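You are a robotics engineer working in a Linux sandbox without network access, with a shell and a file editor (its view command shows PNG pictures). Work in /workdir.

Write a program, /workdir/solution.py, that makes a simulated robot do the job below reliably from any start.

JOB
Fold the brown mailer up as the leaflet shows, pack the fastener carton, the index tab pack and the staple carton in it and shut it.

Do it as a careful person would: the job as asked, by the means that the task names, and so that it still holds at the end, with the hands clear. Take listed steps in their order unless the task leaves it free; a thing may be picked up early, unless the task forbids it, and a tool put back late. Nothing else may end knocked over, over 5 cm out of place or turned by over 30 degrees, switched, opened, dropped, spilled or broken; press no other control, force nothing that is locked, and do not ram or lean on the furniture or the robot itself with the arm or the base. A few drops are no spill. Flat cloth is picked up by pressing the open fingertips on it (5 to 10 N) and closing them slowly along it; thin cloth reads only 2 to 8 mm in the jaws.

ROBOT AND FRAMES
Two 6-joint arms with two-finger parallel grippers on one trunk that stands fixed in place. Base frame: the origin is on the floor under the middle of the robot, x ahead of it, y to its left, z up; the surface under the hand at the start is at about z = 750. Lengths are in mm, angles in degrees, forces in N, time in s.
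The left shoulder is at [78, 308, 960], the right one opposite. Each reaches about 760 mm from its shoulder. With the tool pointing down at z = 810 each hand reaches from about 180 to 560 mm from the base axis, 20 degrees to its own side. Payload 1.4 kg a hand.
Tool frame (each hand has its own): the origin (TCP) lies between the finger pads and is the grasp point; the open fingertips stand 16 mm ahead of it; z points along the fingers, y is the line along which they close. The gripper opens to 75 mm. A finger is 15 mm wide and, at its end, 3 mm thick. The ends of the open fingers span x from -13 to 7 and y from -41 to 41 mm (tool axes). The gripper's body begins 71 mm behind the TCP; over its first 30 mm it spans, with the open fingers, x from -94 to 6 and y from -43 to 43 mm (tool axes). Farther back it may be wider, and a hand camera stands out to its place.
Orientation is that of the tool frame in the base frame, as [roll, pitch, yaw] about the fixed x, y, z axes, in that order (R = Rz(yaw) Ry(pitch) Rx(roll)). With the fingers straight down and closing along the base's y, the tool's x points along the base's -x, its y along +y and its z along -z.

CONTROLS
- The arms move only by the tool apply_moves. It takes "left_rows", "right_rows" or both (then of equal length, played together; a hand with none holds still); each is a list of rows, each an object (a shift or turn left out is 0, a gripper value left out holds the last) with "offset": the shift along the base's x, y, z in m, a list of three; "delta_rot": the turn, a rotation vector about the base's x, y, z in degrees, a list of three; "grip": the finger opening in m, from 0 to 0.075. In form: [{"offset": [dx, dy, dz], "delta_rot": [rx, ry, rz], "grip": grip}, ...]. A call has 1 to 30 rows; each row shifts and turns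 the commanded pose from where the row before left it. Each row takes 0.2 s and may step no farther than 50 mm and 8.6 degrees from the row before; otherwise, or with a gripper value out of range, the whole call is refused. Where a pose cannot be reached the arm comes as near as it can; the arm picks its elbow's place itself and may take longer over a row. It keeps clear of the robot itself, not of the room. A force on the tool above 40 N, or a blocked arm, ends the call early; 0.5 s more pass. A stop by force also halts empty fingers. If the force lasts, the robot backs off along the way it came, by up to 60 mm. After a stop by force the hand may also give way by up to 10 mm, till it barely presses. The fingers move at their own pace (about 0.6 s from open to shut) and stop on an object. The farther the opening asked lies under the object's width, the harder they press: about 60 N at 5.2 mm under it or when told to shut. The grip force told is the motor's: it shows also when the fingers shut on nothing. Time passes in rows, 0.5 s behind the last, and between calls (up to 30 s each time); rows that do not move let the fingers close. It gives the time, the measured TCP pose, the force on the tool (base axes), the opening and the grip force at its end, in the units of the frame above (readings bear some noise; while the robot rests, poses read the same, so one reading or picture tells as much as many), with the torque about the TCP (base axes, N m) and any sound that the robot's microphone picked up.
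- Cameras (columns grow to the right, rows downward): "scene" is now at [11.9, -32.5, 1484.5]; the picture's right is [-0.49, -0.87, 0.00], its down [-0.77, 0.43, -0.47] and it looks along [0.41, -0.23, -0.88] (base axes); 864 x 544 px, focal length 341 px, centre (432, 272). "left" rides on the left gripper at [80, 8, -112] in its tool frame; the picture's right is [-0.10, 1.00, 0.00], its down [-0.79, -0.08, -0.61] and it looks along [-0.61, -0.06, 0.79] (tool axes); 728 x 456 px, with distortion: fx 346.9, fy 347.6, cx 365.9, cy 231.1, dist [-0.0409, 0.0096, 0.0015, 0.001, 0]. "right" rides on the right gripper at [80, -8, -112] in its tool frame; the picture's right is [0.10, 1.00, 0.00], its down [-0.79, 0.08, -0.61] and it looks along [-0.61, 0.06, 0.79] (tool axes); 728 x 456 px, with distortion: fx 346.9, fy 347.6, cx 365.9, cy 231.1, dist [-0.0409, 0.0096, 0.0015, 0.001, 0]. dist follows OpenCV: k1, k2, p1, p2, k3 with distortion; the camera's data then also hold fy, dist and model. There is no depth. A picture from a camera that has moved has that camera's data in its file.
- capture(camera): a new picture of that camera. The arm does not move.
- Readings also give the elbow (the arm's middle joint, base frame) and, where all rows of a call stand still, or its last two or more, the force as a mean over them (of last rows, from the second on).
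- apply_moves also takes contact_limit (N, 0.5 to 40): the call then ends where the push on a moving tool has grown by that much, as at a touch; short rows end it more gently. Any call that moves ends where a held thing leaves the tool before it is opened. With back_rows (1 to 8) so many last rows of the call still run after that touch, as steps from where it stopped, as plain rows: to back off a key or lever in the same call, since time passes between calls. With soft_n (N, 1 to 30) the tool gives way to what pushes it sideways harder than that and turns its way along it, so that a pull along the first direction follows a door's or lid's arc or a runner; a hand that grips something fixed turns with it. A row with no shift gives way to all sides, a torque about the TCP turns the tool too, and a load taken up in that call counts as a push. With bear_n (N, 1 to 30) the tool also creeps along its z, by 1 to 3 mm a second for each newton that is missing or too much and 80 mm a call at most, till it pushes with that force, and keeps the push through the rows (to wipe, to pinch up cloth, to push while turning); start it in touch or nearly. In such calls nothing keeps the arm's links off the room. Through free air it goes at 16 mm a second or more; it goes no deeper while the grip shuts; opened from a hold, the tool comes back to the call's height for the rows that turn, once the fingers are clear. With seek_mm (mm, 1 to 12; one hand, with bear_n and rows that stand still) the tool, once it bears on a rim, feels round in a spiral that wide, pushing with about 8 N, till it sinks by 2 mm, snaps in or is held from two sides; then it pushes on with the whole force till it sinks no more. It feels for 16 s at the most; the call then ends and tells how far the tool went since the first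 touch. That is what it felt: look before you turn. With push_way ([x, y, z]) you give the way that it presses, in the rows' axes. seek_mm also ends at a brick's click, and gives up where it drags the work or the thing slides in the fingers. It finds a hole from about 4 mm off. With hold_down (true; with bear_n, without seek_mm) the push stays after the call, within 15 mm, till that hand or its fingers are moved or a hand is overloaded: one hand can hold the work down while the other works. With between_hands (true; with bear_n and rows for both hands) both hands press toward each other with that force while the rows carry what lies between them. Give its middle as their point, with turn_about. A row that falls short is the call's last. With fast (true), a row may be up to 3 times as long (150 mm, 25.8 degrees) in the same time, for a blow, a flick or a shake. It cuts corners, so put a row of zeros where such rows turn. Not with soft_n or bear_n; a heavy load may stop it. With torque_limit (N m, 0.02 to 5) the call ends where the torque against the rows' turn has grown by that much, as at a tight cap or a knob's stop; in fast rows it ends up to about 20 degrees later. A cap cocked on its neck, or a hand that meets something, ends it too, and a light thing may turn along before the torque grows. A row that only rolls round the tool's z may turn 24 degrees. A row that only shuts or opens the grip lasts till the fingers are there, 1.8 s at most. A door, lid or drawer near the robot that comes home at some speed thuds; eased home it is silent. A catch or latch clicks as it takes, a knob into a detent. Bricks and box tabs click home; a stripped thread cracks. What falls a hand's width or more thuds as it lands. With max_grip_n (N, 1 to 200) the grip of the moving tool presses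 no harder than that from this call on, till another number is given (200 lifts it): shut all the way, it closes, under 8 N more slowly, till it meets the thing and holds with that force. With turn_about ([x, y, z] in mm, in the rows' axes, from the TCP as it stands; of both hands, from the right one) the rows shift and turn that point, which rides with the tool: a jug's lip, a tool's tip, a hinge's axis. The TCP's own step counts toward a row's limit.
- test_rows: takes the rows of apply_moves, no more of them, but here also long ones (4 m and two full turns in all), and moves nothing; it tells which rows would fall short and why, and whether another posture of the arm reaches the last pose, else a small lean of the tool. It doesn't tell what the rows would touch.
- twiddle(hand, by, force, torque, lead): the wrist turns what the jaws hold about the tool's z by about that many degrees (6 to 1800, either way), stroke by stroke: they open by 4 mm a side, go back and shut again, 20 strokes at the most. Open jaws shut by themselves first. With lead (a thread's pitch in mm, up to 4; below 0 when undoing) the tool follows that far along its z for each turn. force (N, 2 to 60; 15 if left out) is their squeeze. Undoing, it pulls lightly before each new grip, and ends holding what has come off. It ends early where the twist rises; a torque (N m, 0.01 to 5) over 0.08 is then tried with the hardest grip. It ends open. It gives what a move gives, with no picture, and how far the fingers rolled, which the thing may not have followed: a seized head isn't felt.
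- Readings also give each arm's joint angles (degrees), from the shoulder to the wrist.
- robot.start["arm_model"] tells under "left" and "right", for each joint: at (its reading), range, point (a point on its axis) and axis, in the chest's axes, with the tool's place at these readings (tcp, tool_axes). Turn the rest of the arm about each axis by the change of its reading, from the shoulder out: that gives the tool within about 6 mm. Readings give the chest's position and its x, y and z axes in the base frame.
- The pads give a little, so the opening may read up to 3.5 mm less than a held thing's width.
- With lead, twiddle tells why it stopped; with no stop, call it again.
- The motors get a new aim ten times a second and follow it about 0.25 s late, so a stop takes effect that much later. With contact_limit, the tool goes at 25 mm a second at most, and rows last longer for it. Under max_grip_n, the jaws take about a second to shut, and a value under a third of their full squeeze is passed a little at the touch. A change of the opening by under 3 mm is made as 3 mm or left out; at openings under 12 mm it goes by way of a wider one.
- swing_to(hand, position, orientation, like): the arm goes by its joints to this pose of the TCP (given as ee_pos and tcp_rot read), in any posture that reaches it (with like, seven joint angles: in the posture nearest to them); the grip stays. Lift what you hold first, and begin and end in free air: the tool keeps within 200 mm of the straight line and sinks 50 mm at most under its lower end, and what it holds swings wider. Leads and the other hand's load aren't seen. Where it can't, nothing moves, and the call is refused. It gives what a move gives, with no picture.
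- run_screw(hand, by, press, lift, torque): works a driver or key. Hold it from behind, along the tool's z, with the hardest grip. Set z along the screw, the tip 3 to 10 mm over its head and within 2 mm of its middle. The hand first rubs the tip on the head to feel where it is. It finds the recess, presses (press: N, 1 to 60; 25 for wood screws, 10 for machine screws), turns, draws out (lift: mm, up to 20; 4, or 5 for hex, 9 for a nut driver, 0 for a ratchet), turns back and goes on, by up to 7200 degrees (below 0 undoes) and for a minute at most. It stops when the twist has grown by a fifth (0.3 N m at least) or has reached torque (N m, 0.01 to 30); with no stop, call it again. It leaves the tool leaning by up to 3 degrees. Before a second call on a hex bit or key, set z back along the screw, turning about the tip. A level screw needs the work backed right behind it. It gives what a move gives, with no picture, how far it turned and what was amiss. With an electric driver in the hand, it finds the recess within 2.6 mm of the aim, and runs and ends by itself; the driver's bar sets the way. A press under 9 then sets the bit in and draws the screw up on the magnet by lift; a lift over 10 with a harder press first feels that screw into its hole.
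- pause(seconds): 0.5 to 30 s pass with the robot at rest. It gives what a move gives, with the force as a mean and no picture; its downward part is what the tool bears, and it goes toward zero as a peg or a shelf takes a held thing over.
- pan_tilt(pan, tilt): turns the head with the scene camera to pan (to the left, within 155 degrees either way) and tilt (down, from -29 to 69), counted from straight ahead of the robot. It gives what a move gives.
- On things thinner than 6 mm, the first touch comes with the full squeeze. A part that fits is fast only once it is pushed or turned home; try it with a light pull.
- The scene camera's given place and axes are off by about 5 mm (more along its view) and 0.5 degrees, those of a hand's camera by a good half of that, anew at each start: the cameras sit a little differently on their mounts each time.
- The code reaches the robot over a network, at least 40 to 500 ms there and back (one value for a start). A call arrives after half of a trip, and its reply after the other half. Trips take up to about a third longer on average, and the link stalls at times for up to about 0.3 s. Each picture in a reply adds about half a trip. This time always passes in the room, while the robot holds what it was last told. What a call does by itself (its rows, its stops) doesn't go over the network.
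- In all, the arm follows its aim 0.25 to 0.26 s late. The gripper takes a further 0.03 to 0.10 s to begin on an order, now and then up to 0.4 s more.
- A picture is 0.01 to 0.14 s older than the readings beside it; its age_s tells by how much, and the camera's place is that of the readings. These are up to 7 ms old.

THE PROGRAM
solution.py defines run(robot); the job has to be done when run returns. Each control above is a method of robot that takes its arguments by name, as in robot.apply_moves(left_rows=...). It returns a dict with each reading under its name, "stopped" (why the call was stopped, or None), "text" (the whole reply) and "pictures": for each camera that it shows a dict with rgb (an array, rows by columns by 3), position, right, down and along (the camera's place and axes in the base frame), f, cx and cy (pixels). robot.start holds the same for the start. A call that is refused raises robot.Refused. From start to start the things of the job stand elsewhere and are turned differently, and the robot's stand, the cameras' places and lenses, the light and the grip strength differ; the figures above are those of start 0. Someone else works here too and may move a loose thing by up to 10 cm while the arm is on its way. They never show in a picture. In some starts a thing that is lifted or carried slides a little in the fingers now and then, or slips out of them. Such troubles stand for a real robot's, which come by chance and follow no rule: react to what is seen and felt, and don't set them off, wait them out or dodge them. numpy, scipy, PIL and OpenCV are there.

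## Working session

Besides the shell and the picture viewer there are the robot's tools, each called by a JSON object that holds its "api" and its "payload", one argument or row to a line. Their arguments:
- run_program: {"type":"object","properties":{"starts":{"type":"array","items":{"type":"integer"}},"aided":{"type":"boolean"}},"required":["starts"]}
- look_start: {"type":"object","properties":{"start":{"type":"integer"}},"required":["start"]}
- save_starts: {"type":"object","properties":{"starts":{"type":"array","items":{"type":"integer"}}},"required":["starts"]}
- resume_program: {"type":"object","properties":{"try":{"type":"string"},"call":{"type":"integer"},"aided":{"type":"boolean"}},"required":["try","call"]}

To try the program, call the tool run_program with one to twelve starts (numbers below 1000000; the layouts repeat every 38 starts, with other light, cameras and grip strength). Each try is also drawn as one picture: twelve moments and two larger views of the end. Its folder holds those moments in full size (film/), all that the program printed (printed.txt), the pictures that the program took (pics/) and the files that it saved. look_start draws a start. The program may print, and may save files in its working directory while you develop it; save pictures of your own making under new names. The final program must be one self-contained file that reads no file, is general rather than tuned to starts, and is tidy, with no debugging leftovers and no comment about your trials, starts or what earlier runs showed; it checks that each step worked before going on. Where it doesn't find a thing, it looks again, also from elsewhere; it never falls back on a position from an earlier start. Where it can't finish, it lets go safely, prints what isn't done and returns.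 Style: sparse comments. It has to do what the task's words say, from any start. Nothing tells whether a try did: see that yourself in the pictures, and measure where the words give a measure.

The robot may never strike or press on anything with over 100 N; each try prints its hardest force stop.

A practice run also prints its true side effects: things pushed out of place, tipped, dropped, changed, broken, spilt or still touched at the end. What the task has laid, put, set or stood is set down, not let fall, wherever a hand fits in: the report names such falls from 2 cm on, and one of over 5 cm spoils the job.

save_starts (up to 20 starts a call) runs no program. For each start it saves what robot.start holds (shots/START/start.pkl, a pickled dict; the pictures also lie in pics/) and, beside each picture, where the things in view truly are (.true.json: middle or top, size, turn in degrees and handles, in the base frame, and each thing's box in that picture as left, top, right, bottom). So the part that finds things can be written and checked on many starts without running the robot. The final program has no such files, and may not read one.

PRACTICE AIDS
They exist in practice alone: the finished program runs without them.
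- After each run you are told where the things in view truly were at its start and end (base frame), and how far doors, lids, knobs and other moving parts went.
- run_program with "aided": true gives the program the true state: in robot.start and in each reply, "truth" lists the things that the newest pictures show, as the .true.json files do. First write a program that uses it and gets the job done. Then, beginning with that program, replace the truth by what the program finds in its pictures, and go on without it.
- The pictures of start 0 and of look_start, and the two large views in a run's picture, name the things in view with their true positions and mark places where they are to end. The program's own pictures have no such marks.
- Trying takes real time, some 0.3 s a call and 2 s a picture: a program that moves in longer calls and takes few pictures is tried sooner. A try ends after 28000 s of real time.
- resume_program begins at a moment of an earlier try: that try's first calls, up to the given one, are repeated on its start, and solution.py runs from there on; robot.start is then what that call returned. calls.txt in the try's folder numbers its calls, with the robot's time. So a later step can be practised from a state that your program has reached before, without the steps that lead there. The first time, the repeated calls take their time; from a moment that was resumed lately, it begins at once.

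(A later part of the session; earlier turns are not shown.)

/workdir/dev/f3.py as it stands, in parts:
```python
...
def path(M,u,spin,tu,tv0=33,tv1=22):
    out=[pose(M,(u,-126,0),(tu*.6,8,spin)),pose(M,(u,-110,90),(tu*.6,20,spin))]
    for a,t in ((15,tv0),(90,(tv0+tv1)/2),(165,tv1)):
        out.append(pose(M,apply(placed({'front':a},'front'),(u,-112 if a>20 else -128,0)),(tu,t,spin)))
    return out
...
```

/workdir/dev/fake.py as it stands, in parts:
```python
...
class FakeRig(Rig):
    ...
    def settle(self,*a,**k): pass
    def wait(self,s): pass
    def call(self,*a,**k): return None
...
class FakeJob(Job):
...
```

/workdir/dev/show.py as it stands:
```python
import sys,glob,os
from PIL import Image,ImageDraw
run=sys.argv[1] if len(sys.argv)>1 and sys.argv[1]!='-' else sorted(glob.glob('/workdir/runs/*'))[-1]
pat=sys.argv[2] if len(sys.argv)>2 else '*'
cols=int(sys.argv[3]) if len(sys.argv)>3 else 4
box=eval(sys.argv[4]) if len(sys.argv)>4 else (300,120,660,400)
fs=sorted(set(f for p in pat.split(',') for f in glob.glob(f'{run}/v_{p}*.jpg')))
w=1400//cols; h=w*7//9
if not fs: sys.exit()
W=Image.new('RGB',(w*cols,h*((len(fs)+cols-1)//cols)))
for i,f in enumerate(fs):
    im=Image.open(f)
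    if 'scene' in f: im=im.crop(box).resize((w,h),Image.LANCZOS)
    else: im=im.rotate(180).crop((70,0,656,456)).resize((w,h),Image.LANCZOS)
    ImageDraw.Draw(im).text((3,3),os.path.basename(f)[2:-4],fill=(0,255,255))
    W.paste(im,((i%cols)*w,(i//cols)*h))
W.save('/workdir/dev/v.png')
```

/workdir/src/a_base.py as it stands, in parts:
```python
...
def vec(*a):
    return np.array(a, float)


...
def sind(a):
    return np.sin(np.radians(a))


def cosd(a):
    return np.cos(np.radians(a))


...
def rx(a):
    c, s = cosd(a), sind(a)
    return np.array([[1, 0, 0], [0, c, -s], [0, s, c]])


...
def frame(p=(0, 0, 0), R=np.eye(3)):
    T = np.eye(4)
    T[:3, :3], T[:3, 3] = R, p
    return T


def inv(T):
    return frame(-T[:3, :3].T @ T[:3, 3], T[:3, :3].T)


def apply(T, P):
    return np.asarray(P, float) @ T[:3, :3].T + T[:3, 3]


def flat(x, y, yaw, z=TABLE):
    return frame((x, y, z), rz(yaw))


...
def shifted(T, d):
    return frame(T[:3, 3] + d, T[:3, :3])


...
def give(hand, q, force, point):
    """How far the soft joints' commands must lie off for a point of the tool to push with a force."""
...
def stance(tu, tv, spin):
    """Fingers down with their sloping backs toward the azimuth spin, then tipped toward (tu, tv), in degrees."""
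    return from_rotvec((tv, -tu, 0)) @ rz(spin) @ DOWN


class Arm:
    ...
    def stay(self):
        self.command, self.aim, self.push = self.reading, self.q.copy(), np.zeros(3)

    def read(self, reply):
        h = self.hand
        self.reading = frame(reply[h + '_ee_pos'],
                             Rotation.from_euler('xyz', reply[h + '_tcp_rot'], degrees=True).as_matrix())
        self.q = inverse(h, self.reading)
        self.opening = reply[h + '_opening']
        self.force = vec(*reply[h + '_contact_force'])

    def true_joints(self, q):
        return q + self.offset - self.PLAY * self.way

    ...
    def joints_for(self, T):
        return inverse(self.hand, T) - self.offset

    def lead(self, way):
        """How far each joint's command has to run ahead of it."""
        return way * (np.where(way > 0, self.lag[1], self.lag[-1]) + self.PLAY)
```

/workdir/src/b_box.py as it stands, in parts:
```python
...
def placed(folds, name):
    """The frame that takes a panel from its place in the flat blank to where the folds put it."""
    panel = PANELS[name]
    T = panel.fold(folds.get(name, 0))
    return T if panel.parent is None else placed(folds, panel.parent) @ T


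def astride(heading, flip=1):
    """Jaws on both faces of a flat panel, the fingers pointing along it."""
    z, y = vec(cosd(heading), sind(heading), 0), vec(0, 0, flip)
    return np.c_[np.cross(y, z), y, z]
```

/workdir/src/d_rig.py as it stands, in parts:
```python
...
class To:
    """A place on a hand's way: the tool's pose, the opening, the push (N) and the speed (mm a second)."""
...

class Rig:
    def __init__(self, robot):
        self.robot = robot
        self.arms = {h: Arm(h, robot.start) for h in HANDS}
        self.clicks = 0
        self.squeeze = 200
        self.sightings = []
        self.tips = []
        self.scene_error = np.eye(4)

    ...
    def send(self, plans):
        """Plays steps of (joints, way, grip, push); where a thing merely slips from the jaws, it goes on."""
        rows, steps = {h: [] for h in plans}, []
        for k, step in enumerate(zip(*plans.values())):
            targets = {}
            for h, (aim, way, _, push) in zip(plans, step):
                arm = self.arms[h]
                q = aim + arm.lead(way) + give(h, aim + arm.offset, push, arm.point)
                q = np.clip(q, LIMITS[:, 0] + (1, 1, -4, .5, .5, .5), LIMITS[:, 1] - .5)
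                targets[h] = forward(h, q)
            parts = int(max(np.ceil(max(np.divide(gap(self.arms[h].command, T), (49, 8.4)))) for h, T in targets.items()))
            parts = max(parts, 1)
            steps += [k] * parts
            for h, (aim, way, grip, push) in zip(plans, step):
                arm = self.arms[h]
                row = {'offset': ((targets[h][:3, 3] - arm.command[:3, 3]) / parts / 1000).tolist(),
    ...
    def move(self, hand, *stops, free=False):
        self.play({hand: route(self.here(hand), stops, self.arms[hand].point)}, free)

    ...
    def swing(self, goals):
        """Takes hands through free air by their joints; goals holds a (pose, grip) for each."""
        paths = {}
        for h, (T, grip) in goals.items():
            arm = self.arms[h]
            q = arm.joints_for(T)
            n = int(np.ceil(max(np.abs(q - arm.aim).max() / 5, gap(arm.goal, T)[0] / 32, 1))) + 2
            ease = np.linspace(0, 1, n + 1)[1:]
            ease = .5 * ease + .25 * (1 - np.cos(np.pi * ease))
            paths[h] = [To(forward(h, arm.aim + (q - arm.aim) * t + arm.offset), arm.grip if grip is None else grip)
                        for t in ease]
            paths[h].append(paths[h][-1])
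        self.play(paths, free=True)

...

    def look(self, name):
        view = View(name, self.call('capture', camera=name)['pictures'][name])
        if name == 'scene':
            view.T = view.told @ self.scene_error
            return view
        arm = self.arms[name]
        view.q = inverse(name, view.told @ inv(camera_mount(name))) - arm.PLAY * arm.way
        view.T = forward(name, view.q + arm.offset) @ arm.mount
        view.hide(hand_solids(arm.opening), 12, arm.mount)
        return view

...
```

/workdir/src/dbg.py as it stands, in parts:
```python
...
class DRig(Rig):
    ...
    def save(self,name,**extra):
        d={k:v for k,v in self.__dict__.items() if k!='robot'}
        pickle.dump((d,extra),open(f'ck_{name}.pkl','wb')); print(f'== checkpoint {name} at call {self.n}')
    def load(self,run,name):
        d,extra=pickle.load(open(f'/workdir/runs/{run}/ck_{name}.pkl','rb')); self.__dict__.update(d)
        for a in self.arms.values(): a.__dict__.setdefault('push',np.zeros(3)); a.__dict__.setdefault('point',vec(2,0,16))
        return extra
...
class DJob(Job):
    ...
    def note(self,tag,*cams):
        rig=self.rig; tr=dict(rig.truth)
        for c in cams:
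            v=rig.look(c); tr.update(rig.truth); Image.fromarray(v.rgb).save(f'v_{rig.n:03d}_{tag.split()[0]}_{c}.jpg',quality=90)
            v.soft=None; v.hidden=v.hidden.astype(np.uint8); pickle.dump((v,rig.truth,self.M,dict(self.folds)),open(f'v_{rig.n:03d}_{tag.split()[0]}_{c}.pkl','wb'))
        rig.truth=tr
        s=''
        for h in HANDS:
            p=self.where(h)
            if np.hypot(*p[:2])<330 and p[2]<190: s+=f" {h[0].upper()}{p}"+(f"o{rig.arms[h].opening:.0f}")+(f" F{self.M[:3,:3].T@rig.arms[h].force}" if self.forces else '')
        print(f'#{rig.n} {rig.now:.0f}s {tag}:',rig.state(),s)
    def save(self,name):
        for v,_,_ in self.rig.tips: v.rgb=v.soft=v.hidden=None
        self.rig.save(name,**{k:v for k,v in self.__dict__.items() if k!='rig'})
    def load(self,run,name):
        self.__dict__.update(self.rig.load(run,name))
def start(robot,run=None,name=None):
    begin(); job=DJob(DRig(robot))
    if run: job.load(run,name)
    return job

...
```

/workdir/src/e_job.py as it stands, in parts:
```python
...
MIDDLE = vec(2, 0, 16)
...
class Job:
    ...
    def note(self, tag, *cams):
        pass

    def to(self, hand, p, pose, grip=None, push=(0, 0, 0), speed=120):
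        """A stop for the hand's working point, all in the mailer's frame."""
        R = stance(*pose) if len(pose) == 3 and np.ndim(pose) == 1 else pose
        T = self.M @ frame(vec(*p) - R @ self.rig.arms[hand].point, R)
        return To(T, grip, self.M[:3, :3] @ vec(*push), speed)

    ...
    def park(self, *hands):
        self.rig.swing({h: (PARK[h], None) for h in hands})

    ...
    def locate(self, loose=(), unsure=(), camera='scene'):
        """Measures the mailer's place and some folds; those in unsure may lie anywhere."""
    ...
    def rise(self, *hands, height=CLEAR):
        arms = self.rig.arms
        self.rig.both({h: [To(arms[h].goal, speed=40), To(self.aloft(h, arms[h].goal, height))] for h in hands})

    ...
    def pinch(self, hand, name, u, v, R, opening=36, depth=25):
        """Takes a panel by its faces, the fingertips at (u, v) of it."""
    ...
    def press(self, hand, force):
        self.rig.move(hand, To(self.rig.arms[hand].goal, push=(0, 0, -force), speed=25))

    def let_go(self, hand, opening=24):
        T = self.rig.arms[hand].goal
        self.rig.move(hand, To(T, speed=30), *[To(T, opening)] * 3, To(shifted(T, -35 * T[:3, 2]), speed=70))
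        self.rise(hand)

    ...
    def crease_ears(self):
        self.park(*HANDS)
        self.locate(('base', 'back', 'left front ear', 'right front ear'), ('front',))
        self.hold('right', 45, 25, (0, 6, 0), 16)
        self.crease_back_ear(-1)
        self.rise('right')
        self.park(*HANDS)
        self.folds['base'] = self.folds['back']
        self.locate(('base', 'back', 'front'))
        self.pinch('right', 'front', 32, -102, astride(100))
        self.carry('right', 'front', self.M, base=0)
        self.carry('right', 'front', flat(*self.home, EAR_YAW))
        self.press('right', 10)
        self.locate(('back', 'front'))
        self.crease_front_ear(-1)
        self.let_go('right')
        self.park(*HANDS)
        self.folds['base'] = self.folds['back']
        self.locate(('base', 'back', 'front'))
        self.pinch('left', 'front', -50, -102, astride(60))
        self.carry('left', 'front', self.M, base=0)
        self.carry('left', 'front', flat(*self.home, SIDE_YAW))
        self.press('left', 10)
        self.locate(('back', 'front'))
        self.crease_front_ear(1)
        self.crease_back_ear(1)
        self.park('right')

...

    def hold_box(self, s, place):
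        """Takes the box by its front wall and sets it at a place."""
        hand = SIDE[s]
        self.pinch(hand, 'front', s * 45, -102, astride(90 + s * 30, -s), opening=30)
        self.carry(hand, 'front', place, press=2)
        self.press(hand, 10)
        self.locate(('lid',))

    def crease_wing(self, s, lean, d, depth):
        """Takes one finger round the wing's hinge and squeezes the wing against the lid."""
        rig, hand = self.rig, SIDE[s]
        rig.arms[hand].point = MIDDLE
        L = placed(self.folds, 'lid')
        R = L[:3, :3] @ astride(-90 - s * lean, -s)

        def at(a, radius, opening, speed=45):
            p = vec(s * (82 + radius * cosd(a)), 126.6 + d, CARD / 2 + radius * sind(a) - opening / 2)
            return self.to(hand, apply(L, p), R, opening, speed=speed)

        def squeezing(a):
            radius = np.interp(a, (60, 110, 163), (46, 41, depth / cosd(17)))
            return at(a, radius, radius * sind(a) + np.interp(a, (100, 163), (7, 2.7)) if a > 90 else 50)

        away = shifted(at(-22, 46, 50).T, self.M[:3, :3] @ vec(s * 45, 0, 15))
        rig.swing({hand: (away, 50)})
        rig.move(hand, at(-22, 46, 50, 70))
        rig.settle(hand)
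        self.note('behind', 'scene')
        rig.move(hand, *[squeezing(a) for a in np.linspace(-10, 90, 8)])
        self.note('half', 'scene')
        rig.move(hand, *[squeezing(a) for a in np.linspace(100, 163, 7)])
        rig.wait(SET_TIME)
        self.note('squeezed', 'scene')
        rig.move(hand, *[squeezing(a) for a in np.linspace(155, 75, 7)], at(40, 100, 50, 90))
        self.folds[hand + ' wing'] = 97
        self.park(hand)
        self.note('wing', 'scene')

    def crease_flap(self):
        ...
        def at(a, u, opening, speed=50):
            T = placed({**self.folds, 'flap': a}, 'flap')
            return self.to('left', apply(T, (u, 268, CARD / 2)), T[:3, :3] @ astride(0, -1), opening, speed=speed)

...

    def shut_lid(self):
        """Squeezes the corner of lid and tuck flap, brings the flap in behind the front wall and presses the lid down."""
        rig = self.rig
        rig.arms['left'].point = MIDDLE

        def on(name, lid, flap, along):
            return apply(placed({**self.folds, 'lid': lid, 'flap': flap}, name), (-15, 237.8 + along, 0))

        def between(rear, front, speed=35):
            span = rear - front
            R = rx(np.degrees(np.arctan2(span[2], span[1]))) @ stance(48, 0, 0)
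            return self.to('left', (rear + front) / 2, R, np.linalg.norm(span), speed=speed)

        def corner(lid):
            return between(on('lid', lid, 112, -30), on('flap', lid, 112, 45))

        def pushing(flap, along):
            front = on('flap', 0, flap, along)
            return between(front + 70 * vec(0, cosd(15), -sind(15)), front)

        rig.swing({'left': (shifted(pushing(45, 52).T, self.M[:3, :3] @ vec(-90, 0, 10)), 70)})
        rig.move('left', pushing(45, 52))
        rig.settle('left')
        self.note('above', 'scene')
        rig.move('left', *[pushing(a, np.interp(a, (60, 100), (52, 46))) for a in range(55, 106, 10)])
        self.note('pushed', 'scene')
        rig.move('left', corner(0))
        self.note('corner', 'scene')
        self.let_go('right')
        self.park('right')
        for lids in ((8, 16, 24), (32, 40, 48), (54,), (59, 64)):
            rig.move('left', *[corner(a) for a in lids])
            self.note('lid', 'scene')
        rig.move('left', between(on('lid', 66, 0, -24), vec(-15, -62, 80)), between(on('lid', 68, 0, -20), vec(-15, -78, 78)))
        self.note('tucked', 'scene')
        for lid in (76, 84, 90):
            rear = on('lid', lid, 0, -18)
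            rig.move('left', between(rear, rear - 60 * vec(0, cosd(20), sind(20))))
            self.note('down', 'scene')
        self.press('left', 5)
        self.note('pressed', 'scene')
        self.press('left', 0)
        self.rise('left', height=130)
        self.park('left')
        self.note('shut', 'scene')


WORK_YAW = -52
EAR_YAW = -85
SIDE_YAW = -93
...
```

```bash
cd /workdir; python - <<'E'
s=open('src/e_job.py').read()
s=s.replace("astride(-90 - s * lean, -s)","astride(-90 - s * lean, s)")
s=s.replace('''        self.pinch(hand, 'front', s * 45, -102, astride(90 + s * 30, -s), opening=30)
''','''        self.rig.swing({hand: (self.gate(s), 30)})
        self.pinch(hand, 'front', s * 45, -102, astride(90 + s * 30, -s), opening=30)
''')
s=s.replace('''    def hold_box(self, s, place):''','''    def gate(self, s):
        """A pose beside the box's front corner, from which a hand gets to the front wall clear of the lid."""
        R = rx(90) @ astride(90 + s * 30, -s)
        return self.M @ frame(vec(s * 190, -75, 105) - R @ MIDDLE, R)

    def leave_box(self, s):
        self.let_go(SIDE[s])
        self.rig.move(SIDE[s], To(self.gate(s)))
        self.park(SIDE[s])

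    def hold_box(self, s, place):''')
s=s.replace('''        self.let_go('right')
        self.park('right')
        for lids''','''        self.leave_box(1)
        for lids''')
s=s.replace("""            T = placed({**self.folds, 'flap': a}, 'flap')
            return self.to('left', apply(T, (u, 268""","""            T = placed({**self.folds, 'flap': a, 'lid': np.interp(a, (80, 116), (self.folds['lid'], -12))}, 'flap')
            return self.to('left', apply(T, (u, 268""")
s=s.replace("stance(48, 0, 0)","stance(54, 0, 0)")
open('src/e_job.py','w').write(s)
E
cd dev; cat > g4.py <<'E'
from fake import *
F={'front':90,'back':90,'lid':0,**{f'{a} {b}':90 for a in ('left','right') for b in ('front ear','back ear','outer','top','inner')}}
j=FakeJob(374,-70,-130); j.folds=dict(F)
j.hold_box(-1,flat(395,-105,-108)); j.note('held')
j.crease_wing(1,60,60,36)
j.leave_box(-1); j.note('x')
j.hold_box(1,flat(412,-125,-83)); j.note('held')
j.crease_flap()
j.crease_wing(-1,76,47,33)
j.shut_lid()
print(j.worst)
E
python g4.py
```

```text
  pinched front: lJ=-81j4 lroom=-12 llid=-1 ltab=-112
  held:  [l:front -1 z4]
  behind: rlid=9 [l:front -1 z4]
  half: rlid=-1 [l:front -1 z4]
  squeezed: rlid=1 [l:front -1 z4] [r:flap 1 z-26] [r:right wing 1 z-25]
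  wing: rlid=-1 [l:front -1 z4]
  x: lJ=-78j4 lroom=4 ltab=-114
  pinched front: rJ=-69j4 rroom=-10 rlid=12 rlink=-15 rtab=-112
  held: rlid=12
  pinched: llid=-1
  bent: lJ=7j4 llid=-1 [l:lid -1 z-5] [l:flap 3 z-5] [l:left wing -1 z-13]
  flap: lJ=7j4 llid=-1
  behind: lJ=9j4 llid=9
  half: llid=-1
  squeezed: llid=-1 [l:flap 5 z-32] [l:left wing -1 z-71]
  wing: llid=-1
  above: lJ=11j3
  pushed: hh=23@11/12 llid=-1 [l:flap -1 z-25]
  corner: hh=23@1/3 llid=-1 [l:flap -1 z-5]
  lid: hh=22@7/71 rJ=-91j4 rroom=-30 rlid=12 rlink=-0 rtab=-114 llid=-1 [l:flap -1 z-29]
  lid: llid=-1
  lid: llid=11
  lid: llid=13 [l:front 5 z3]
  shut: llid=-1
{'hh': (22, 'lid', '@7/71'), 'lJ': (-81, 'pinched front', 'j4'), 'lroom': (-12, 'pinched front', ''), 'llid': (-1, 'lid', ''), 'llink': (19, 'x', ''), 'ltab': (-114, 'x', ''), 'rJ': (-91, 'lid', 'j4'), 'rroom': (-30, 'lid', ''), 'rlid': (-1, 'wing', ''), 'rlink': (-15, 'pinched front', ''), 'rtab': (-114, 'lid', '')}
```

```bash
cd /workdir; sed -i 's/R = rx(90) @ astride(90 + s \* 30, -s)/R = rx(-90) @ astride(90 + s * 30, -s)/' src/e_job.py; cd dev; python g4.py | grep -v '^  \(half\|squee\|flap\)'; cat > ../solution.py <<'E'
import sys; sys.path.insert(0,'/workdir/src')
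from dbg import *
def run(robot):
    job=start(robot,'051_start38','packed'); rig=job.rig; rig.watch=('lid',)
    job.hold_box(-1,flat(395,-105,-108))
    job.crease_wing(1,60,60,36)
    job.leave_box(-1)
    job.locate(('lid',),('right wing',))
    job.hold_box(1,flat(412,-125,-83))
    job.save('wing1')
    job.crease_flap()
    job.crease_wing(-1,76,47,33)
    job.locate(('lid','flap'),('left wing',))
    job.save('wing2')
E
```

```text
  held:  [l:front -1 z4]
  behind: rlid=9 [l:front -1 z4]
  wing: rlid=-1 [l:front -1 z4]
  pinched front: rlid=12 [r:front -1 z8]
  held: rlid=12
  pinched: llid=-1
  bent: lJ=7j4 llid=-1 [l:lid -1 z-5] [l:flap 3 z-5] [l:left wing -1 z-13]
  behind: lJ=9j4 llid=9
  wing: llid=-1
  above: lJ=11j3
  pushed: hh=23@11/12 llid=-1 [l:flap -1 z-25]
  corner: hh=23@1/3 llid=-1 [l:flap -1 z-5]
  lid: hh=22@7/51 rJ=5j6 rlid=12 rlink=-0 llid=-1 [l:flap -1 z-29]
  lid: llid=-1
  lid: llid=11
  lid: llid=13 [l:front 5 z3]
  shut: llid=-1
{'hh': (22, 'lid', '@7/51'), 'lJ': (7, 'flap', 'j4'), 'lroom': (26, 'pinched front', ''), 'llid': (-1, 'lid', ''), 'llink': (19, 'x', ''), 'ltab': (44, 'down', ''), 'rJ': (5, 'lid', 'j6'), 'rroom': (40, 'pinched front', ''), 'rlid': (-1, 'wing', ''), 'rlink': (0, 'lid', ''), 'rtab': (69, 'lid', '')}
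```

{"api": "resume_program", "payload": {
  "try": "051_start38",
  "call": 387,
  "aided": true
}}

```text
start 38: the program ran to its end; ended at 997 s after 63 calls; force stops 0; side effects: mailer front is still touched; picture: runs/052_start38/film.png
truly, at the start (base frame, mm): brown mailer middle [455.0, -299.0, 751.0], turned -12.0 degrees; fastener carton middle [379.0, 147.0, 766.0], turned -94.0 degrees; brown mailer inside top [456.0, -295.0, 753.0], turned -12.0 degrees; index tab pack middle [464.0, 147.0, 766.0], turned -90.0 degrees; staple carton middle [549.0, 147.0, 766.0], turned -87.0 degrees; brown mailer left outer wall middle [330.0, -272.0, 751.0], turned to -0.0 degrees (shut 90.0, open 0.0); brown mailer left wall top middle [293.0, -264.0, 751.0], turned to -0.0 degrees (shut 90.0, open 0.0); brown mailer left back ear middle [362.0, -186.0, 751.0], turned to 0.0 degrees (shut 90.0, open 0.0); brown mailer left inner wall middle [257.0, -255.0, 751.0], turned to -0.0 degrees (shut 90.0, open 0.0); brown mailer left front ear middle [323.0, -363.0, 751.0], turned to -0.0 degrees (shut 90.0, open 0.0); brown mailer left lid wing middle [390.0, -98.0, 751.0], turned to 0.0 degrees (shut 90.0, open 0.0); brown mailer back wall middle [475.0, -209.0, 751.0], turned to -0.0 degrees (shut 90.0, open 0.0); brown mailer front wall middle [435.0, -389.0, 751.0], turned to 0.0 degrees (shut 90.0, open 0.0); brown mailer lid middle [495.0, -121.0, 751.0], turned to 0.0 degrees (shut 90.0, open 0.0); brown mailer right back ear middle [588.0, -236.0, 751.0], turned to 0.0 degrees (shut 90.0, open 0.0); brown mailer right outer wall middle [580.0, -327.0, 751.0], turned to -0.0 degrees (shut 90.0, open 0.0)
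truly, at the end (base frame, mm): brown mailer middle [421.0, -123.0, 751.0], turned -83.0 degrees; fastener carton middle [420.0, -126.0, 761.0], turned -84.0 degrees; index tab pack middle [422.0, -129.0, 778.0], turned -82.0 degrees; staple carton middle [419.0, -128.0, 794.0], turned -83.0 degrees; brown mailer front wall middle [364.0, -130.0, 786.0], turned to 89.8 degrees (shut 90.0, open 0.0); brown mailer right wall top middle [432.0, -212.0, 821.0], turned to 88.6 degrees (shut 90.0, open 0.0); brown mailer right inner wall middle [432.0, -208.0, 787.0], turned to 90.8 degrees (shut 90.0, open 0.0); brown mailer right outer wall middle [433.0, -216.0, 786.0], turned to 89.6 degrees (shut 90.0, open 0.0); brown mailer right lid wing middle [465.0, -196.0, 877.0], turned to 98.5 degrees (shut 90.0, open 0.0); brown mailer back wall middle [479.0, -116.0, 786.0], turned to 89.3 degrees (shut 90.0, open 0.0); brown mailer lid middle [481.0, -115.0, 876.0], turned to -1.2 degrees (shut 90.0, open 0.0); brown mailer left front ear middle [379.0, -37.0, 785.0], turned to 89.5 degrees (shut 90.0, open 0.0); brown mailer left inner wall middle [411.0, -37.0, 787.0], turned to 90.9 degrees (shut 90.0, open 0.0); brown mailer left wall top middle [411.0, -33.0, 821.0], turned to 88.5 degrees (shut 90.0, open 0.0); brown mailer left outer wall middle [410.0, -30.0, 786.0], turned to 89.6 degrees (shut 90.0, open 0.0); brown mailer left back ear middle [443.0, -29.0, 785.0], turned to 89.5 degrees (shut 90.0, open 0.0)
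truly, parts that move: brown mailer left outer wall turns from 90 (shut) to 0 (open) degrees: -0 at the start, -0 to 89.7 on the way, 89.6 at the end; brown mailer left wall top turns from 90 (shut) to 0 (open) degrees: -0 at the start, -0 to 90.4 on the way, 88.5 at the end; brown mailer left back ear turns from 90 (shut) to 0 (open) degrees: 0 at the start, 0 to 89.5 on the way, 89.5 at the end; brown mailer left inner wall turns from 90 (shut) to 0 (open) degrees: -0 at the start, -0 to 90.9 on the way, 90.9 at the end; brown mailer left front ear turns from 90 (shut) to 0 (open) degrees: -0 at the start, -0 to 89.5 on the way, 89.5 at the end; brown mailer left lid wing turns from 90 (shut) to 0 (open) degrees: 0 at the start, 0 to 166.4 on the way, 95.4 at the end; brown mailer back wall turns from 90 (shut) to 0 (open) degrees: -0 at the start, -0 to 89.7 on the way, 89.3 at the end; brown mailer front wall turns from 90 (shut) to 0 (open) degrees: 0 at the start, 0 to 90.7 on the way, 89.8 at the end
```

```bash
cd /workdir; dev/o 60; python dev/show.py - '*' 4 '(330,130,630,363)'
```

```text
#394 852s pinched front: M=378,-132,751 -70 t0 L=-0.7  L[-50.  -62.9  41.4]o2 F[-1.2 -1.2  3.3]
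#397 857s located [ 393.5 -104.6] -107.2 lid=1.1(2/3) [176 497]: M=402,-101,751 -106 t0 L=-0.8  L[-48.1 -63.3  39.2]o2 F[-0.2 -4.5  9.5]
#401 866s behind: M=402,-101,751 -106 t0 L=-0.8  L[-48.2 -63.3  39.2]o2 F[ 0.4 -2.8  9.2] R[124.8 102.  130.2]o50 F[-0.2 -3.3  0. ]
#403 870s half: M=401,-101,752 -107 t0 L=1.7  L[-48.4 -63.6  39.2]o2 F[ 0.6 -3.8  8.1] R[ 89.9  45.7 127.7]o50 F[ 3.9  3.7 -0.3]
#406 882s squeezed: M=401,-101,751 -106 t0 L=-1.8 rw=166.1  L[-48.6 -63.2  39.2]o2 F[-0.3 -2.7  9.6] R[ 49.6  55.1 124.3]o13 F[ 2.8 -4.6 -0.2]
#409 891s wing: M=401,-101,751 -106 t0 L=-1.5  L[-48.5 -63.1  39.2]o2 F[ 0.3 -3.1  8.5]
#414 905s located [ 392.9 -106.1] -106.9 lid=-0.3(9/18) right wing=101.8(14/29) [308 521]: M=401,-101,751 -106 t0 L=-1.4 rw=98.7 
#420 920s pinched front: M=401,-101,752 -106 t0 L=-1.3 rw=98.6  R[ 44.8 -59.6  45.5]o3 F[-3.1  1.5 -0.6]
#423 924s located [ 409.3 -126. ] -83.9 lid=0.5(10/24) [204 519]: M=418,-122,751 -83 t0 L=-0.8 rw=98.6  R[ 46.4 -60.3  43.1]o3 F[-1.2 -2.5  8. ]
== checkpoint wing1 at call 423
#430 939s pinched: M=418,-122,751 -83 t0 L=-1.0 rw=98.6  R[ 46.5 -60.2  43.1]o3 F[-0.8 -2.2  8. ]
   !! 431 the right forearm leant on something, up to 6 N
#433 954s bent: M=422,-122,751 -84 t0 B=86.5 L=-7.0 rw=98.6 T=112.8  L[-55.   51.1 172.2]o2 F[-0.9 -3.5  1.9] R[ 46.7 -57.4  43. ]o3 F[-1.1 -2.4  8. ]
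#435 960s flap: M=421,-122,751 -83 t0 L=0.7 rw=98.6  R[ 46.8 -57.6  43. ]o3 F[-1.2 -1.2  7.9]
#441 970s behind: M=421,-122,751 -83 t0 L=0.7 rw=98.6  L[-124.8   99.5  115.1]o50 F[-0.6 -0.1  0.7] R[ 46.8 -57.5  43. ]o3 F[-0.8 -0.9  9.1]
#443 975s half: M=421,-122,752 -83 t0 L=2.9 lw=87.9 rw=98.6  L[-89.1  46.9 113.2]o50 F[-4.3 -1.9  2.2] R[ 46.9 -57.5  43.1]o3 F[-0.5 -1.6  7.9]
#446 986s squeezed: M=421,-123,751 -83 t0 L=-2.2 lw=162.2 T=66.4  L[-52.9  56.4 113.5]o14 F[-3.6 -3.4  1.1] R[ 47.1 -57.4  43.1]o3 F[-0.5 -1.8  8.8]
#449 996s wing: M=421,-123,751 -83 t0 L=-1.2 rw=98.5  R[ 47.1 -57.4  43.1]o3 F[-1.3 -1.   8.3]
#450 996s located [ 412.5 -126.5] -84.1 lid=0.1(9/24) flap=63.7(68/82) left wing=94.0(35/46) [234 559]: M=421,-123,751 -83 t0 L=-1.2 rw=98.5  R[ 46.5 -60.3  43.1]o3 F[-1.3 -1.   8.3]
== checkpoint wing2 at call 450
```

View /workdir/dev/v.png

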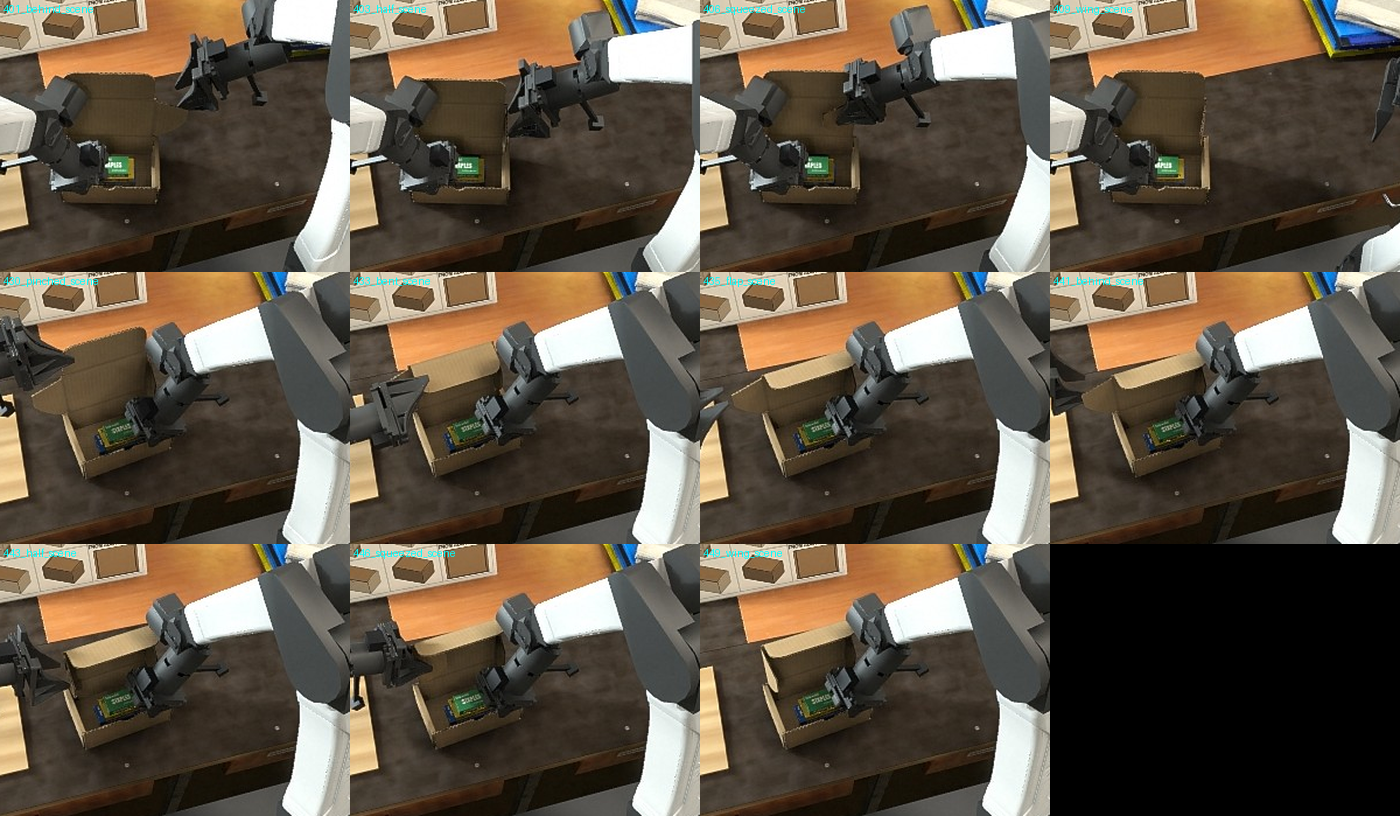

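```bash
cd /workdir; cat > solution.py <<'E'
import sys; sys.path.insert(0,'/workdir/src')
from dbg import *
def run(robot):
    job=start(robot,'052_start38','wing2'); rig=job.rig; rig.watch=('lid','tuck flap'); job.forces=False
    job.shut_lid()
    rig.wait(20); job.note('end','scene')
E
```

```text
(no output)
```

{"api": "resume_program", "payload": {
  "try": "052_start38",
  "call": 450,
  "aided": true
}}

```text
start 38: the program ran to its end; ended at 1079 s after 38 calls; force stops 0; side effects: none; picture: runs/053_start38/film.png
truly, at the start (base frame, mm): brown mailer middle [455.0, -299.0, 751.0], turned -12.0 degrees; fastener carton middle [379.0, 147.0, 766.0], turned -94.0 degrees; brown mailer inside top [456.0, -295.0, 753.0], turned -12.0 degrees; index tab pack middle [464.0, 147.0, 766.0], turned -90.0 degrees; staple carton middle [549.0, 147.0, 766.0], turned -87.0 degrees; brown mailer left outer wall middle [330.0, -272.0, 751.0], turned to -0.0 degrees (shut 90.0, open 0.0); brown mailer left wall top middle [293.0, -264.0, 751.0], turned to -0.0 degrees (shut 90.0, open 0.0); brown mailer left back ear middle [362.0, -186.0, 751.0], turned to 0.0 degrees (shut 90.0, open 0.0); brown mailer left inner wall middle [257.0, -255.0, 751.0], turned to -0.0 degrees (shut 90.0, open 0.0); brown mailer left front ear middle [323.0, -363.0, 751.0], turned to -0.0 degrees (shut 90.0, open 0.0); brown mailer left lid wing middle [390.0, -98.0, 751.0], turned to 0.0 degrees (shut 90.0, open 0.0); brown mailer back wall middle [475.0, -209.0, 751.0], turned to -0.0 degrees (shut 90.0, open 0.0); brown mailer front wall middle [435.0, -389.0, 751.0], turned to 0.0 degrees (shut 90.0, open 0.0); brown mailer lid middle [495.0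, -121.0, 751.0], turned to 0.0 degrees (shut 90.0, open 0.0); brown mailer right back ear middle [588.0, -236.0, 751.0], turned to 0.0 degrees (shut 90.0, open 0.0); brown mailer right outer wall middle [580.0, -327.0, 751.0], turned to -0.0 degrees (shut 90.0, open 0.0)
truly, at the end (base frame, mm): brown mailer middle [424.0, -123.0, 751.0], turned -83.0 degrees; brown mailer right wall top middle [435.0, -212.0, 821.0], turned to 88.5 degrees (shut 90.0, open 0.0); brown mailer right front ear middle [403.0, -216.0, 785.0], turned to 89.5 degrees (shut 90.0, open 0.0); brown mailer right outer wall middle [435.0, -215.0, 786.0], turned to 89.6 degrees (shut 90.0, open 0.0); brown mailer tuck flap middle [366.0, -130.0, 878.0], turned to 62.8 degrees (shut 90.0, open 0.0); brown mailer front wall middle [367.0, -129.0, 786.0], turned to 90.3 degrees (shut 90.0, open 0.0); brown mailer lid middle [437.0, -121.0, 856.0], turned to 50.2 degrees (shut 90.0, open 0.0); cleaning drawer middle [413.0, -650.0, 637.0], slid to 0.0 (shut 0.0, open 270.0); goods board middle [464.0, 147.0, 754.0], turned -90.0 degrees
truly, parts that move: brown mailer left outer wall turns from 90 (shut) to 0 (open) degrees: -0 at the start, -0 to 89.6 on the way, 89.6 at the end; brown mailer left wall top turns from 90 (shut) to 0 (open) degrees: -0 at the start, -0 to 89.1 on the way, 88.5 at the end; brown mailer left back ear turns from 90 (shut) to 0 (open) degrees: 0 at the start, 0 to 0 on the way, 0 at the end; brown mailer left inner wall turns from 90 (shut) to 0 (open) degrees: -0 at the start, -0 to -0 on the way, -0 at the end; brown mailer left front ear turns from 90 (shut) to 0 (open) degrees: -0 at the start, -0 to -0 on the way, -0 at the end; brown mailer left lid wing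 turns from 90 (shut) to 0 (open) degrees: 0 at the start, 0 to 166.4 on the way, 95.3 at the end; brown mailer back wall turns from 90 (shut) to 0 (open) degrees: -0 at the start, -0 to 91.1 on the way, 91.1 at the end; brown mailer front wall turns from 90 (shut) to 0 (open) degrees: 0 at the start, 0 to 90.6 on the way, 90.3 at the end
```

```bash
cd /workdir; dev/o 60; python dev/show.py - '*' 5 '(330,150,600,360)'
```

```text
#456 1010s above: M=421,-123,751 -83 t0 L=-1.2 lw=95.4 rw=98.5 T=66.4  R[ 46.8 -60.4  43.1]o3
#458 1014s pushed: M=421,-123,751 -83 t0 L=5.9 lw=95.4 rw=98.5 T=89.2  L[ -9.4  47.8 172.4]o70 R[ 46.8 -60.4  43.1]o3
#460 1016s corner: M=421,-123,751 -83 t0 L=6.8 lw=95.4 rw=98.5 T=92.1  L[ -8.2  39.3 172.7]o46 R[ 46.8 -60.4  43.1]o3
#466 1031s lid: M=421,-123,751 -83 t0 L=14.8 lw=95.3 rw=98.5 T=108.0  L[ -9.6   8.2 159.1]o46
#468 1034s lid: M=421,-123,751 -83 t0 L=35.4 lw=95.3 rw=98.5 T=112.1  L[ -8.3 -19.1 133.2]o46
#470 1036s lid: M=423,-123,751 -83 t0 L=42.3 T=114.2  L[ -5.7 -23.2 122.4]o46
#472 1038s lid: M=423,-123,751 -83 t0 L=52.9 T=113.2  L[ -5.9 -31.6 107.1]o46
#474 1040s tucked: M=423,-123,752 -83 t0 L=54.4 T=88.1  L[ -6.1 -44.5 110.5]o61
#476 1042s down: M=423,-123,751 -83 t0 L=62.3 T=71.8  L[ -5.  -51.  103.7]o61
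#478 1044s down: M=423,-123,751 -83 t0 L=71.3 T=67.3  L[ -6.2 -55.   88.7]o61
#480 1046s down: M=423,-123,751 -83 t0 L=79.8 T=67.2  L[ -6.  -58.2  76.2]o61
#482 1048s pressed: M=423,-123,751 -83 t0 L=84.9 T=59.7  L[ -9.4 -61.   67.7]o61
#486 1057s shut: M=424,-123,751 -83 t0 L=50.2 T=62.8 
#488 1078s end: M=424,-123,751 -83 t0 L=50.2 T=62.8 
```

View /workdir/dev/v.png

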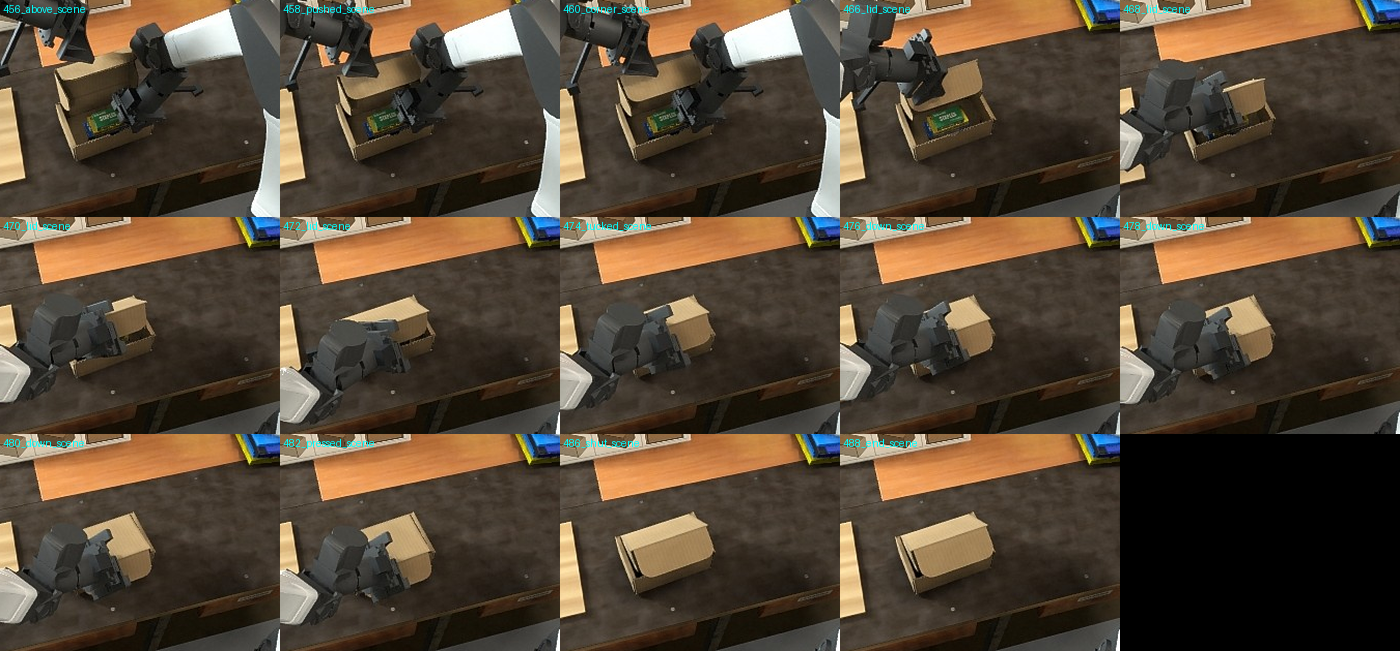

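```bash
cd /workdir; python - <<'E'
s=open('src/a_base.py').read()
s=s.replace("""        self.command, self.aim, self.push = self.reading, self.q.copy(), np.zeros(3)
""","""        self.command, self.aim, self.push, self.strain = self.reading, self.q.copy(), np.zeros(3), np.zeros(6)
""")
open('src/a_base.py','w').write(s)
s=open('src/d_rig.py').read()
s=s.replace("q = aim + arm.lead(way) + give(","q = aim + arm.lead(way) + arm.strain + give(")
s=s.replace("""            q = arm.joints_for(T)
            n = int(""","""            q, arm.strain = arm.joints_for(T), np.zeros(6)
            n = int(""")
s=s.replace('''    def look(self, name):''','''    def insist(self, hand, within=1.5, tries=4):
        """Strains the joints till the hand gets to its aim against a light load."""
        arm = self.arms[hand]
        for _ in range(tries):
            if np.linalg.norm(apply(arm.pose, arm.point) - apply(arm.goal, arm.point)) < within:
                return
            miss = arm.aim + arm.offset - arm.true_joints(arm.q)
            arm.strain = np.clip(arm.strain + .8 * np.clip(miss, -1.5, 1.5), -STRAIN, STRAIN)
            self.send({hand: [(arm.aim, arm.way, arm.grip, arm.push)] * 3})

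    def look(self, name):''')
s=s.replace("class Rig:\n","STRAIN = vec(1.5, 1.5, 1.5, 4, 4, 4)\n\n\nclass Rig:\n")
open('src/d_rig.py','w').write(s)
s=open('src/dbg.py').read()
s=s.replace("a.__dict__.setdefault('push',np.zeros(3));","a.__dict__.setdefault('push',np.zeros(3)); a.__dict__.setdefault('strain',np.zeros(6));")
s=s.replace("""+(f" F{self.M[:3,:3].T@rig.arms[h].force}" if self.forces else '')""","""+(f" F{self.M[:3,:3].T@rig.arms[h].force}" if self.forces else '')+(f" e{p-apply(inv(self.M)@rig.arms[h].goal,rig.arms[h].point)} s{rig.arms[h].strain}" if self.errors else '')""")
s=s.replace("    forces=False\n","    forces=False; errors=False\n")
open('src/dbg.py','w').write(s)
s=open('dev/fake.py').read()
s=s.replace("    def wait(self,s): pass","    def insist(self,*a,**k): pass\n    def wait(self,s): pass")
open('dev/fake.py','w').write(s)
s=open('src/e_job.py').read()
a=s.index("    def shut_lid(self):"); b=s.index("\nWORK_YAW = -52")
s=s[:a]+'''    def shut_lid(self):
        """Squeezes the corner of lid and tuck flap, brings the flap in behind the front wall and presses the lid down."""
        rig = self.rig
        rig.arms['left'].point = vec(5, 0, 16)
        first, rest = self.folds['lid'], self.folds['flap']

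        def on(name, lid, flap, along):
            T = placed({**self.folds, 'lid': lid, 'flap': flap}, name)
            return apply(T, (-15, 237.8 + along, 0)), T[:3, 2]

        def between(rear, front, push=(0, 0, 0)):
            span = rear - front
            R = rx(np.degrees(np.arctan2(span[2], span[1]))) @ stance(54, 0, 0)
            return self.to('left', (rear + front) / 2, R, np.linalg.norm(span), push, 35)

        def folding(flap, force):
            front, inward = on('flap', first, flap, np.interp(flap, (60, 100), (53, 46)))
            return between(front + 70 * vec(0, cosd(first - 15), sind(first - 15)), front, force * (inward + on('lid', first, 0, 0)[1] * -.3))

        def corner(lid):
            (rear, down), (front, inward) = on('lid', lid, 111, -30), on('flap', lid, 111, 45)
            return between(rear, front, 2.7 * inward + 1.8 * down * (lid > first))

        def closing(lid, span, slope):
            rear, down = on('lid', lid, 0, -20)
            return between(rear, rear - span * vec(0, cosd(slope), sind(slope)), 1.5 * down)

        above = folding(rest - 20, 0)
        rig.swing({'left': (shifted(above.T, self.M[:3, :3] @ vec(-90, 0, 10)), 70)})
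        rig.move('left', above)
        rig.settle('left')
        self.note('above', 'scene')
        rig.move('left', folding(rest, 0), *[folding(a, 2.5) for a in np.linspace(rest + 8, 105, 5)])
        rig.insist('left')
        self.note('pushed', 'scene')
        rig.move('left', corner(first))
        rig.insist('left')
        self.note('corner', 'scene')
        if first < 10:
            self.leave_box(1)
        for lids in ((8, 16, 24), (32, 40, 48), (54,), (59, 64)):
            if lids[-1] > first:
                rig.move('left', *[corner(a) for a in lids if a > first])
                rig.insist('left')
                self.note('lid', 'scene')
        rig.move('left', closing(66, 52, 38), closing(68, 60, 26))
        rig.insist('left')
        self.note('tucked', 'scene')
        for lid in (76, 84, 90):
            rig.move('left', closing(lid, 60, 20))
            rig.insist('left')
            self.note('down', 'scene')
        self.press('left', 5)
        self.note('pressed', 'scene')
        self.press('left', 0)
        self.rise('left', height=130)
        self.park('left')
        self.note('shut', 'scene')

'''+s[b:]
open('src/e_job.py','w').write(s)
E
cat > solution.py <<'E'
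import sys; sys.path.insert(0,'/workdir/src')
from dbg import *
def run(robot):
    job=start(robot,'052_start38','wing2'); rig=job.rig; rig.watch=('lid','tuck flap'); job.forces=False; job.errors=True
    job.shut_lid()
    rig.wait(20); job.note('end','scene')
E
```

```text
(no output)
```

{"api": "resume_program", "payload": {
  "try": "052_start38",
  "call": 450,
  "aided": true
}}

```text
start 38: the program ran to its end; ended at 1128 s after 72 calls; force stops 0; side effects: none; picture: runs/054_start38/film.png
truly, at the start (base frame, mm): brown mailer middle [455.0, -299.0, 751.0], turned -12.0 degrees; fastener carton middle [379.0, 147.0, 766.0], turned -94.0 degrees; brown mailer inside top [456.0, -295.0, 753.0], turned -12.0 degrees; index tab pack middle [464.0, 147.0, 766.0], turned -90.0 degrees; staple carton middle [549.0, 147.0, 766.0], turned -87.0 degrees; brown mailer left outer wall middle [330.0, -272.0, 751.0], turned to -0.0 degrees (shut 90.0, open 0.0); brown mailer left wall top middle [293.0, -264.0, 751.0], turned to -0.0 degrees (shut 90.0, open 0.0); brown mailer left back ear middle [362.0, -186.0, 751.0], turned to 0.0 degrees (shut 90.0, open 0.0); brown mailer left inner wall middle [257.0, -255.0, 751.0], turned to -0.0 degrees (shut 90.0, open 0.0); brown mailer left front ear middle [323.0, -363.0, 751.0], turned to -0.0 degrees (shut 90.0, open 0.0); brown mailer left lid wing middle [390.0, -98.0, 751.0], turned to 0.0 degrees (shut 90.0, open 0.0); brown mailer back wall middle [475.0, -209.0, 751.0], turned to -0.0 degrees (shut 90.0, open 0.0); brown mailer front wall middle [435.0, -389.0, 751.0], turned to 0.0 degrees (shut 90.0, open 0.0); brown mailer lid middle [495.0, -121.0, 751.0], turned to 0.0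 degrees (shut 90.0, open 0.0); brown mailer right back ear middle [588.0, -236.0, 751.0], turned to 0.0 degrees (shut 90.0, open 0.0); brown mailer right outer wall middle [580.0, -327.0, 751.0], turned to -0.0 degrees (shut 90.0, open 0.0)
truly, at the end (base frame, mm): brown mailer middle [421.0, -122.0, 751.0], turned -81.0 degrees; brown mailer right front ear middle [403.0, -215.0, 785.0], turned to 89.5 degrees (shut 90.0, open 0.0); brown mailer right wall top middle [435.0, -211.0, 821.0], turned to 88.5 degrees (shut 90.0, open 0.0); brown mailer right outer wall middle [435.0, -214.0, 786.0], turned to 89.6 degrees (shut 90.0, open 0.0); brown mailer right inner wall middle [434.0, -207.0, 787.0], turned to 90.9 degrees (shut 90.0, open 0.0); brown mailer front wall middle [364.0, -130.0, 786.0], turned to 89.3 degrees (shut 90.0, open 0.0); brown mailer lid middle [422.0, -122.0, 818.0], turned to 91.3 degrees (shut 90.0, open 0.0); cleaning drawer middle [413.0, -650.0, 637.0], slid to 0.0 (shut 0.0, open 270.0); goods board middle [464.0, 147.0, 754.0], turned -90.0 degrees; brown mailer back wall middle [478.0, -113.0, 786.0], turned to 91.1 degrees (shut 90.0, open 0.0)
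truly, parts that move: brown mailer left outer wall turns from 90 (shut) to 0 (open) degrees: -0 at the start, -0 to 89.6 on the way, 89.6 at the end; brown mailer left wall top turns from 90 (shut) to 0 (open) degrees: -0 at the start, -0 to 88.5 on the way, 88.5 at the end; brown mailer left back ear turns from 90 (shut) to 0 (open) degrees: 0 at the start, 0 to 89.5 on the way, 89.5 at the end; brown mailer left inner wall turns from 90 (shut) to 0 (open) degrees: -0 at the start, -0 to 90.9 on the way, 90.9 at the end; brown mailer left front ear turns from 90 (shut) to 0 (open) degrees: -0 at the start, -0 to -0 on the way, -0 at the end; brown mailer left lid wing turns from 90 (shut) to 0 (open) degrees: 0 at the start, 0 to 95.4 on the way, 95.2 at the end; brown mailer back wall turns from 90 (shut) to 0 (open) degrees: -0 at the start, -0 to 91.1 on the way, 91.1 at the end; brown mailer front wall turns from 90 (shut) to 0 (open) degrees: 0 at the start, 0 to 89.9 on the way, 89.3 at the end
```

```bash
cd /workdir; dev/o 60 | sed 's/ R\[.*//'; python dev/show.py - '*' 5 '(330,150,600,360)'
```

```text
#454 1007s above: M=421,-123,751 -83 t0 L=-1.2 lw=95.4 rw=98.5 T=66.4 
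#460 1017s pushed: M=421,-123,751 -83 t0 L=3.9 lw=95.4 rw=98.5 T=112.8  L[-15.9  50.1 157.7]o70 e[-0.9  0.9 -5. ] s[ 0.5 -0.7  0.1 -0.2 -0.6 -0.3]
#466 1024s corner: M=421,-123,751 -83 t0 L=4.2 lw=95.4 rw=98.5 T=105.3  L[-14.4  37.6 162.3]o46 e[ 0.6 -1.8  2.8] s[ 0.6 -0.3  1.5 -2.2  0.2 -0.3]
#476 1046s lid: M=422,-123,751 -83 t0 L=24.0 lw=95.3 rw=98.5 T=113.2  L[-16.    3.6 140.4]o46 e[-1.  -1.5 -3.7] s[-0.4 -0.1 -1.5  0.8  0.3 -0.3]
#482 1054s lid: M=424,-123,751 -83 t0 L=41.3 lw=95.3 rw=98.5 T=114.6  L[-14.6 -17.8 119.5]o46 e[0.4 2.5 3.6] s[ 0.2  1.  -0.  -0.3 -0.7 -0.4]
#488 1062s lid: M=426,-123,751 -83 t0 L=54.9 lw=95.3 rw=98.5 T=111.1  L[-14.7 -24.6 102.8]o46 e[ 0.3  0.  -4.6] s[ 0.2 -1.5 -0.   1.7  0.3  0.3]
#494 1070s lid: M=431,-118,751 -83 t0 L=64.5 lw=95.2 rw=98.5 T=107.2  L[-18.8 -27.9  89.7]o46 e[-3.8  1.9 -2.6] s[ 0.3 -0.5 -0.8 -0.2 -3.1  0.3]
#500 1078s tucked: M=421,-122,751 -81 t0 L=62.2 lw=95.2 rw=98.4 T=105.9  L[-11.3 -54.1  99.7]o60 e[ 3.7 -2.4  5.6] s[-0.2  1.3  1.1 -0.7  1.7 -1.2]
#506 1086s down: M=421,-122,751 -81 t0 L=82.6 lw=95.2 rw=98.4 T=96.3  L[-18.  -59.5  72.9]o60 e[ -3.   -2.2 -12.2] s[ 0.4 -1.5  0.2 -0.3  0.2  0.1]
#512 1093s down: M=421,-122,751 -81 t0 L=83.0 lw=95.2 rw=98.4 T=96.0  L[-16.8 -61.8  70.6]o60 e[-1.8 -1.9 -2. ] s[-0.  -0.5 -1.5  0.  -0.4 -0.6]
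#514 1095s down: M=421,-122,751 -81 t0 L=87.7 lw=95.2 rw=98.4 T=91.9  L[-15.5 -61.2  63.5]o60 e[-0.5 -0.6  0.4] s[-0.  -0.5 -1.5  0.  -0.4 -0.6]
#516 1097s pressed: M=421,-122,751 -81 t0 L=91.3 lw=95.2 rw=98.4  L[-17.  -62.5  57.1]o60 e[-2.  -1.9 -6. ] s[-0.  -0.5 -1.5  0.  -0.4 -0.6]
#520 1106s shut: M=421,-122,751 -81 t0 L=91.3 rw=98.4 
#522 1128s end: M=421,-122,751 -81 t0 L=91.3 rw=98.4 
```

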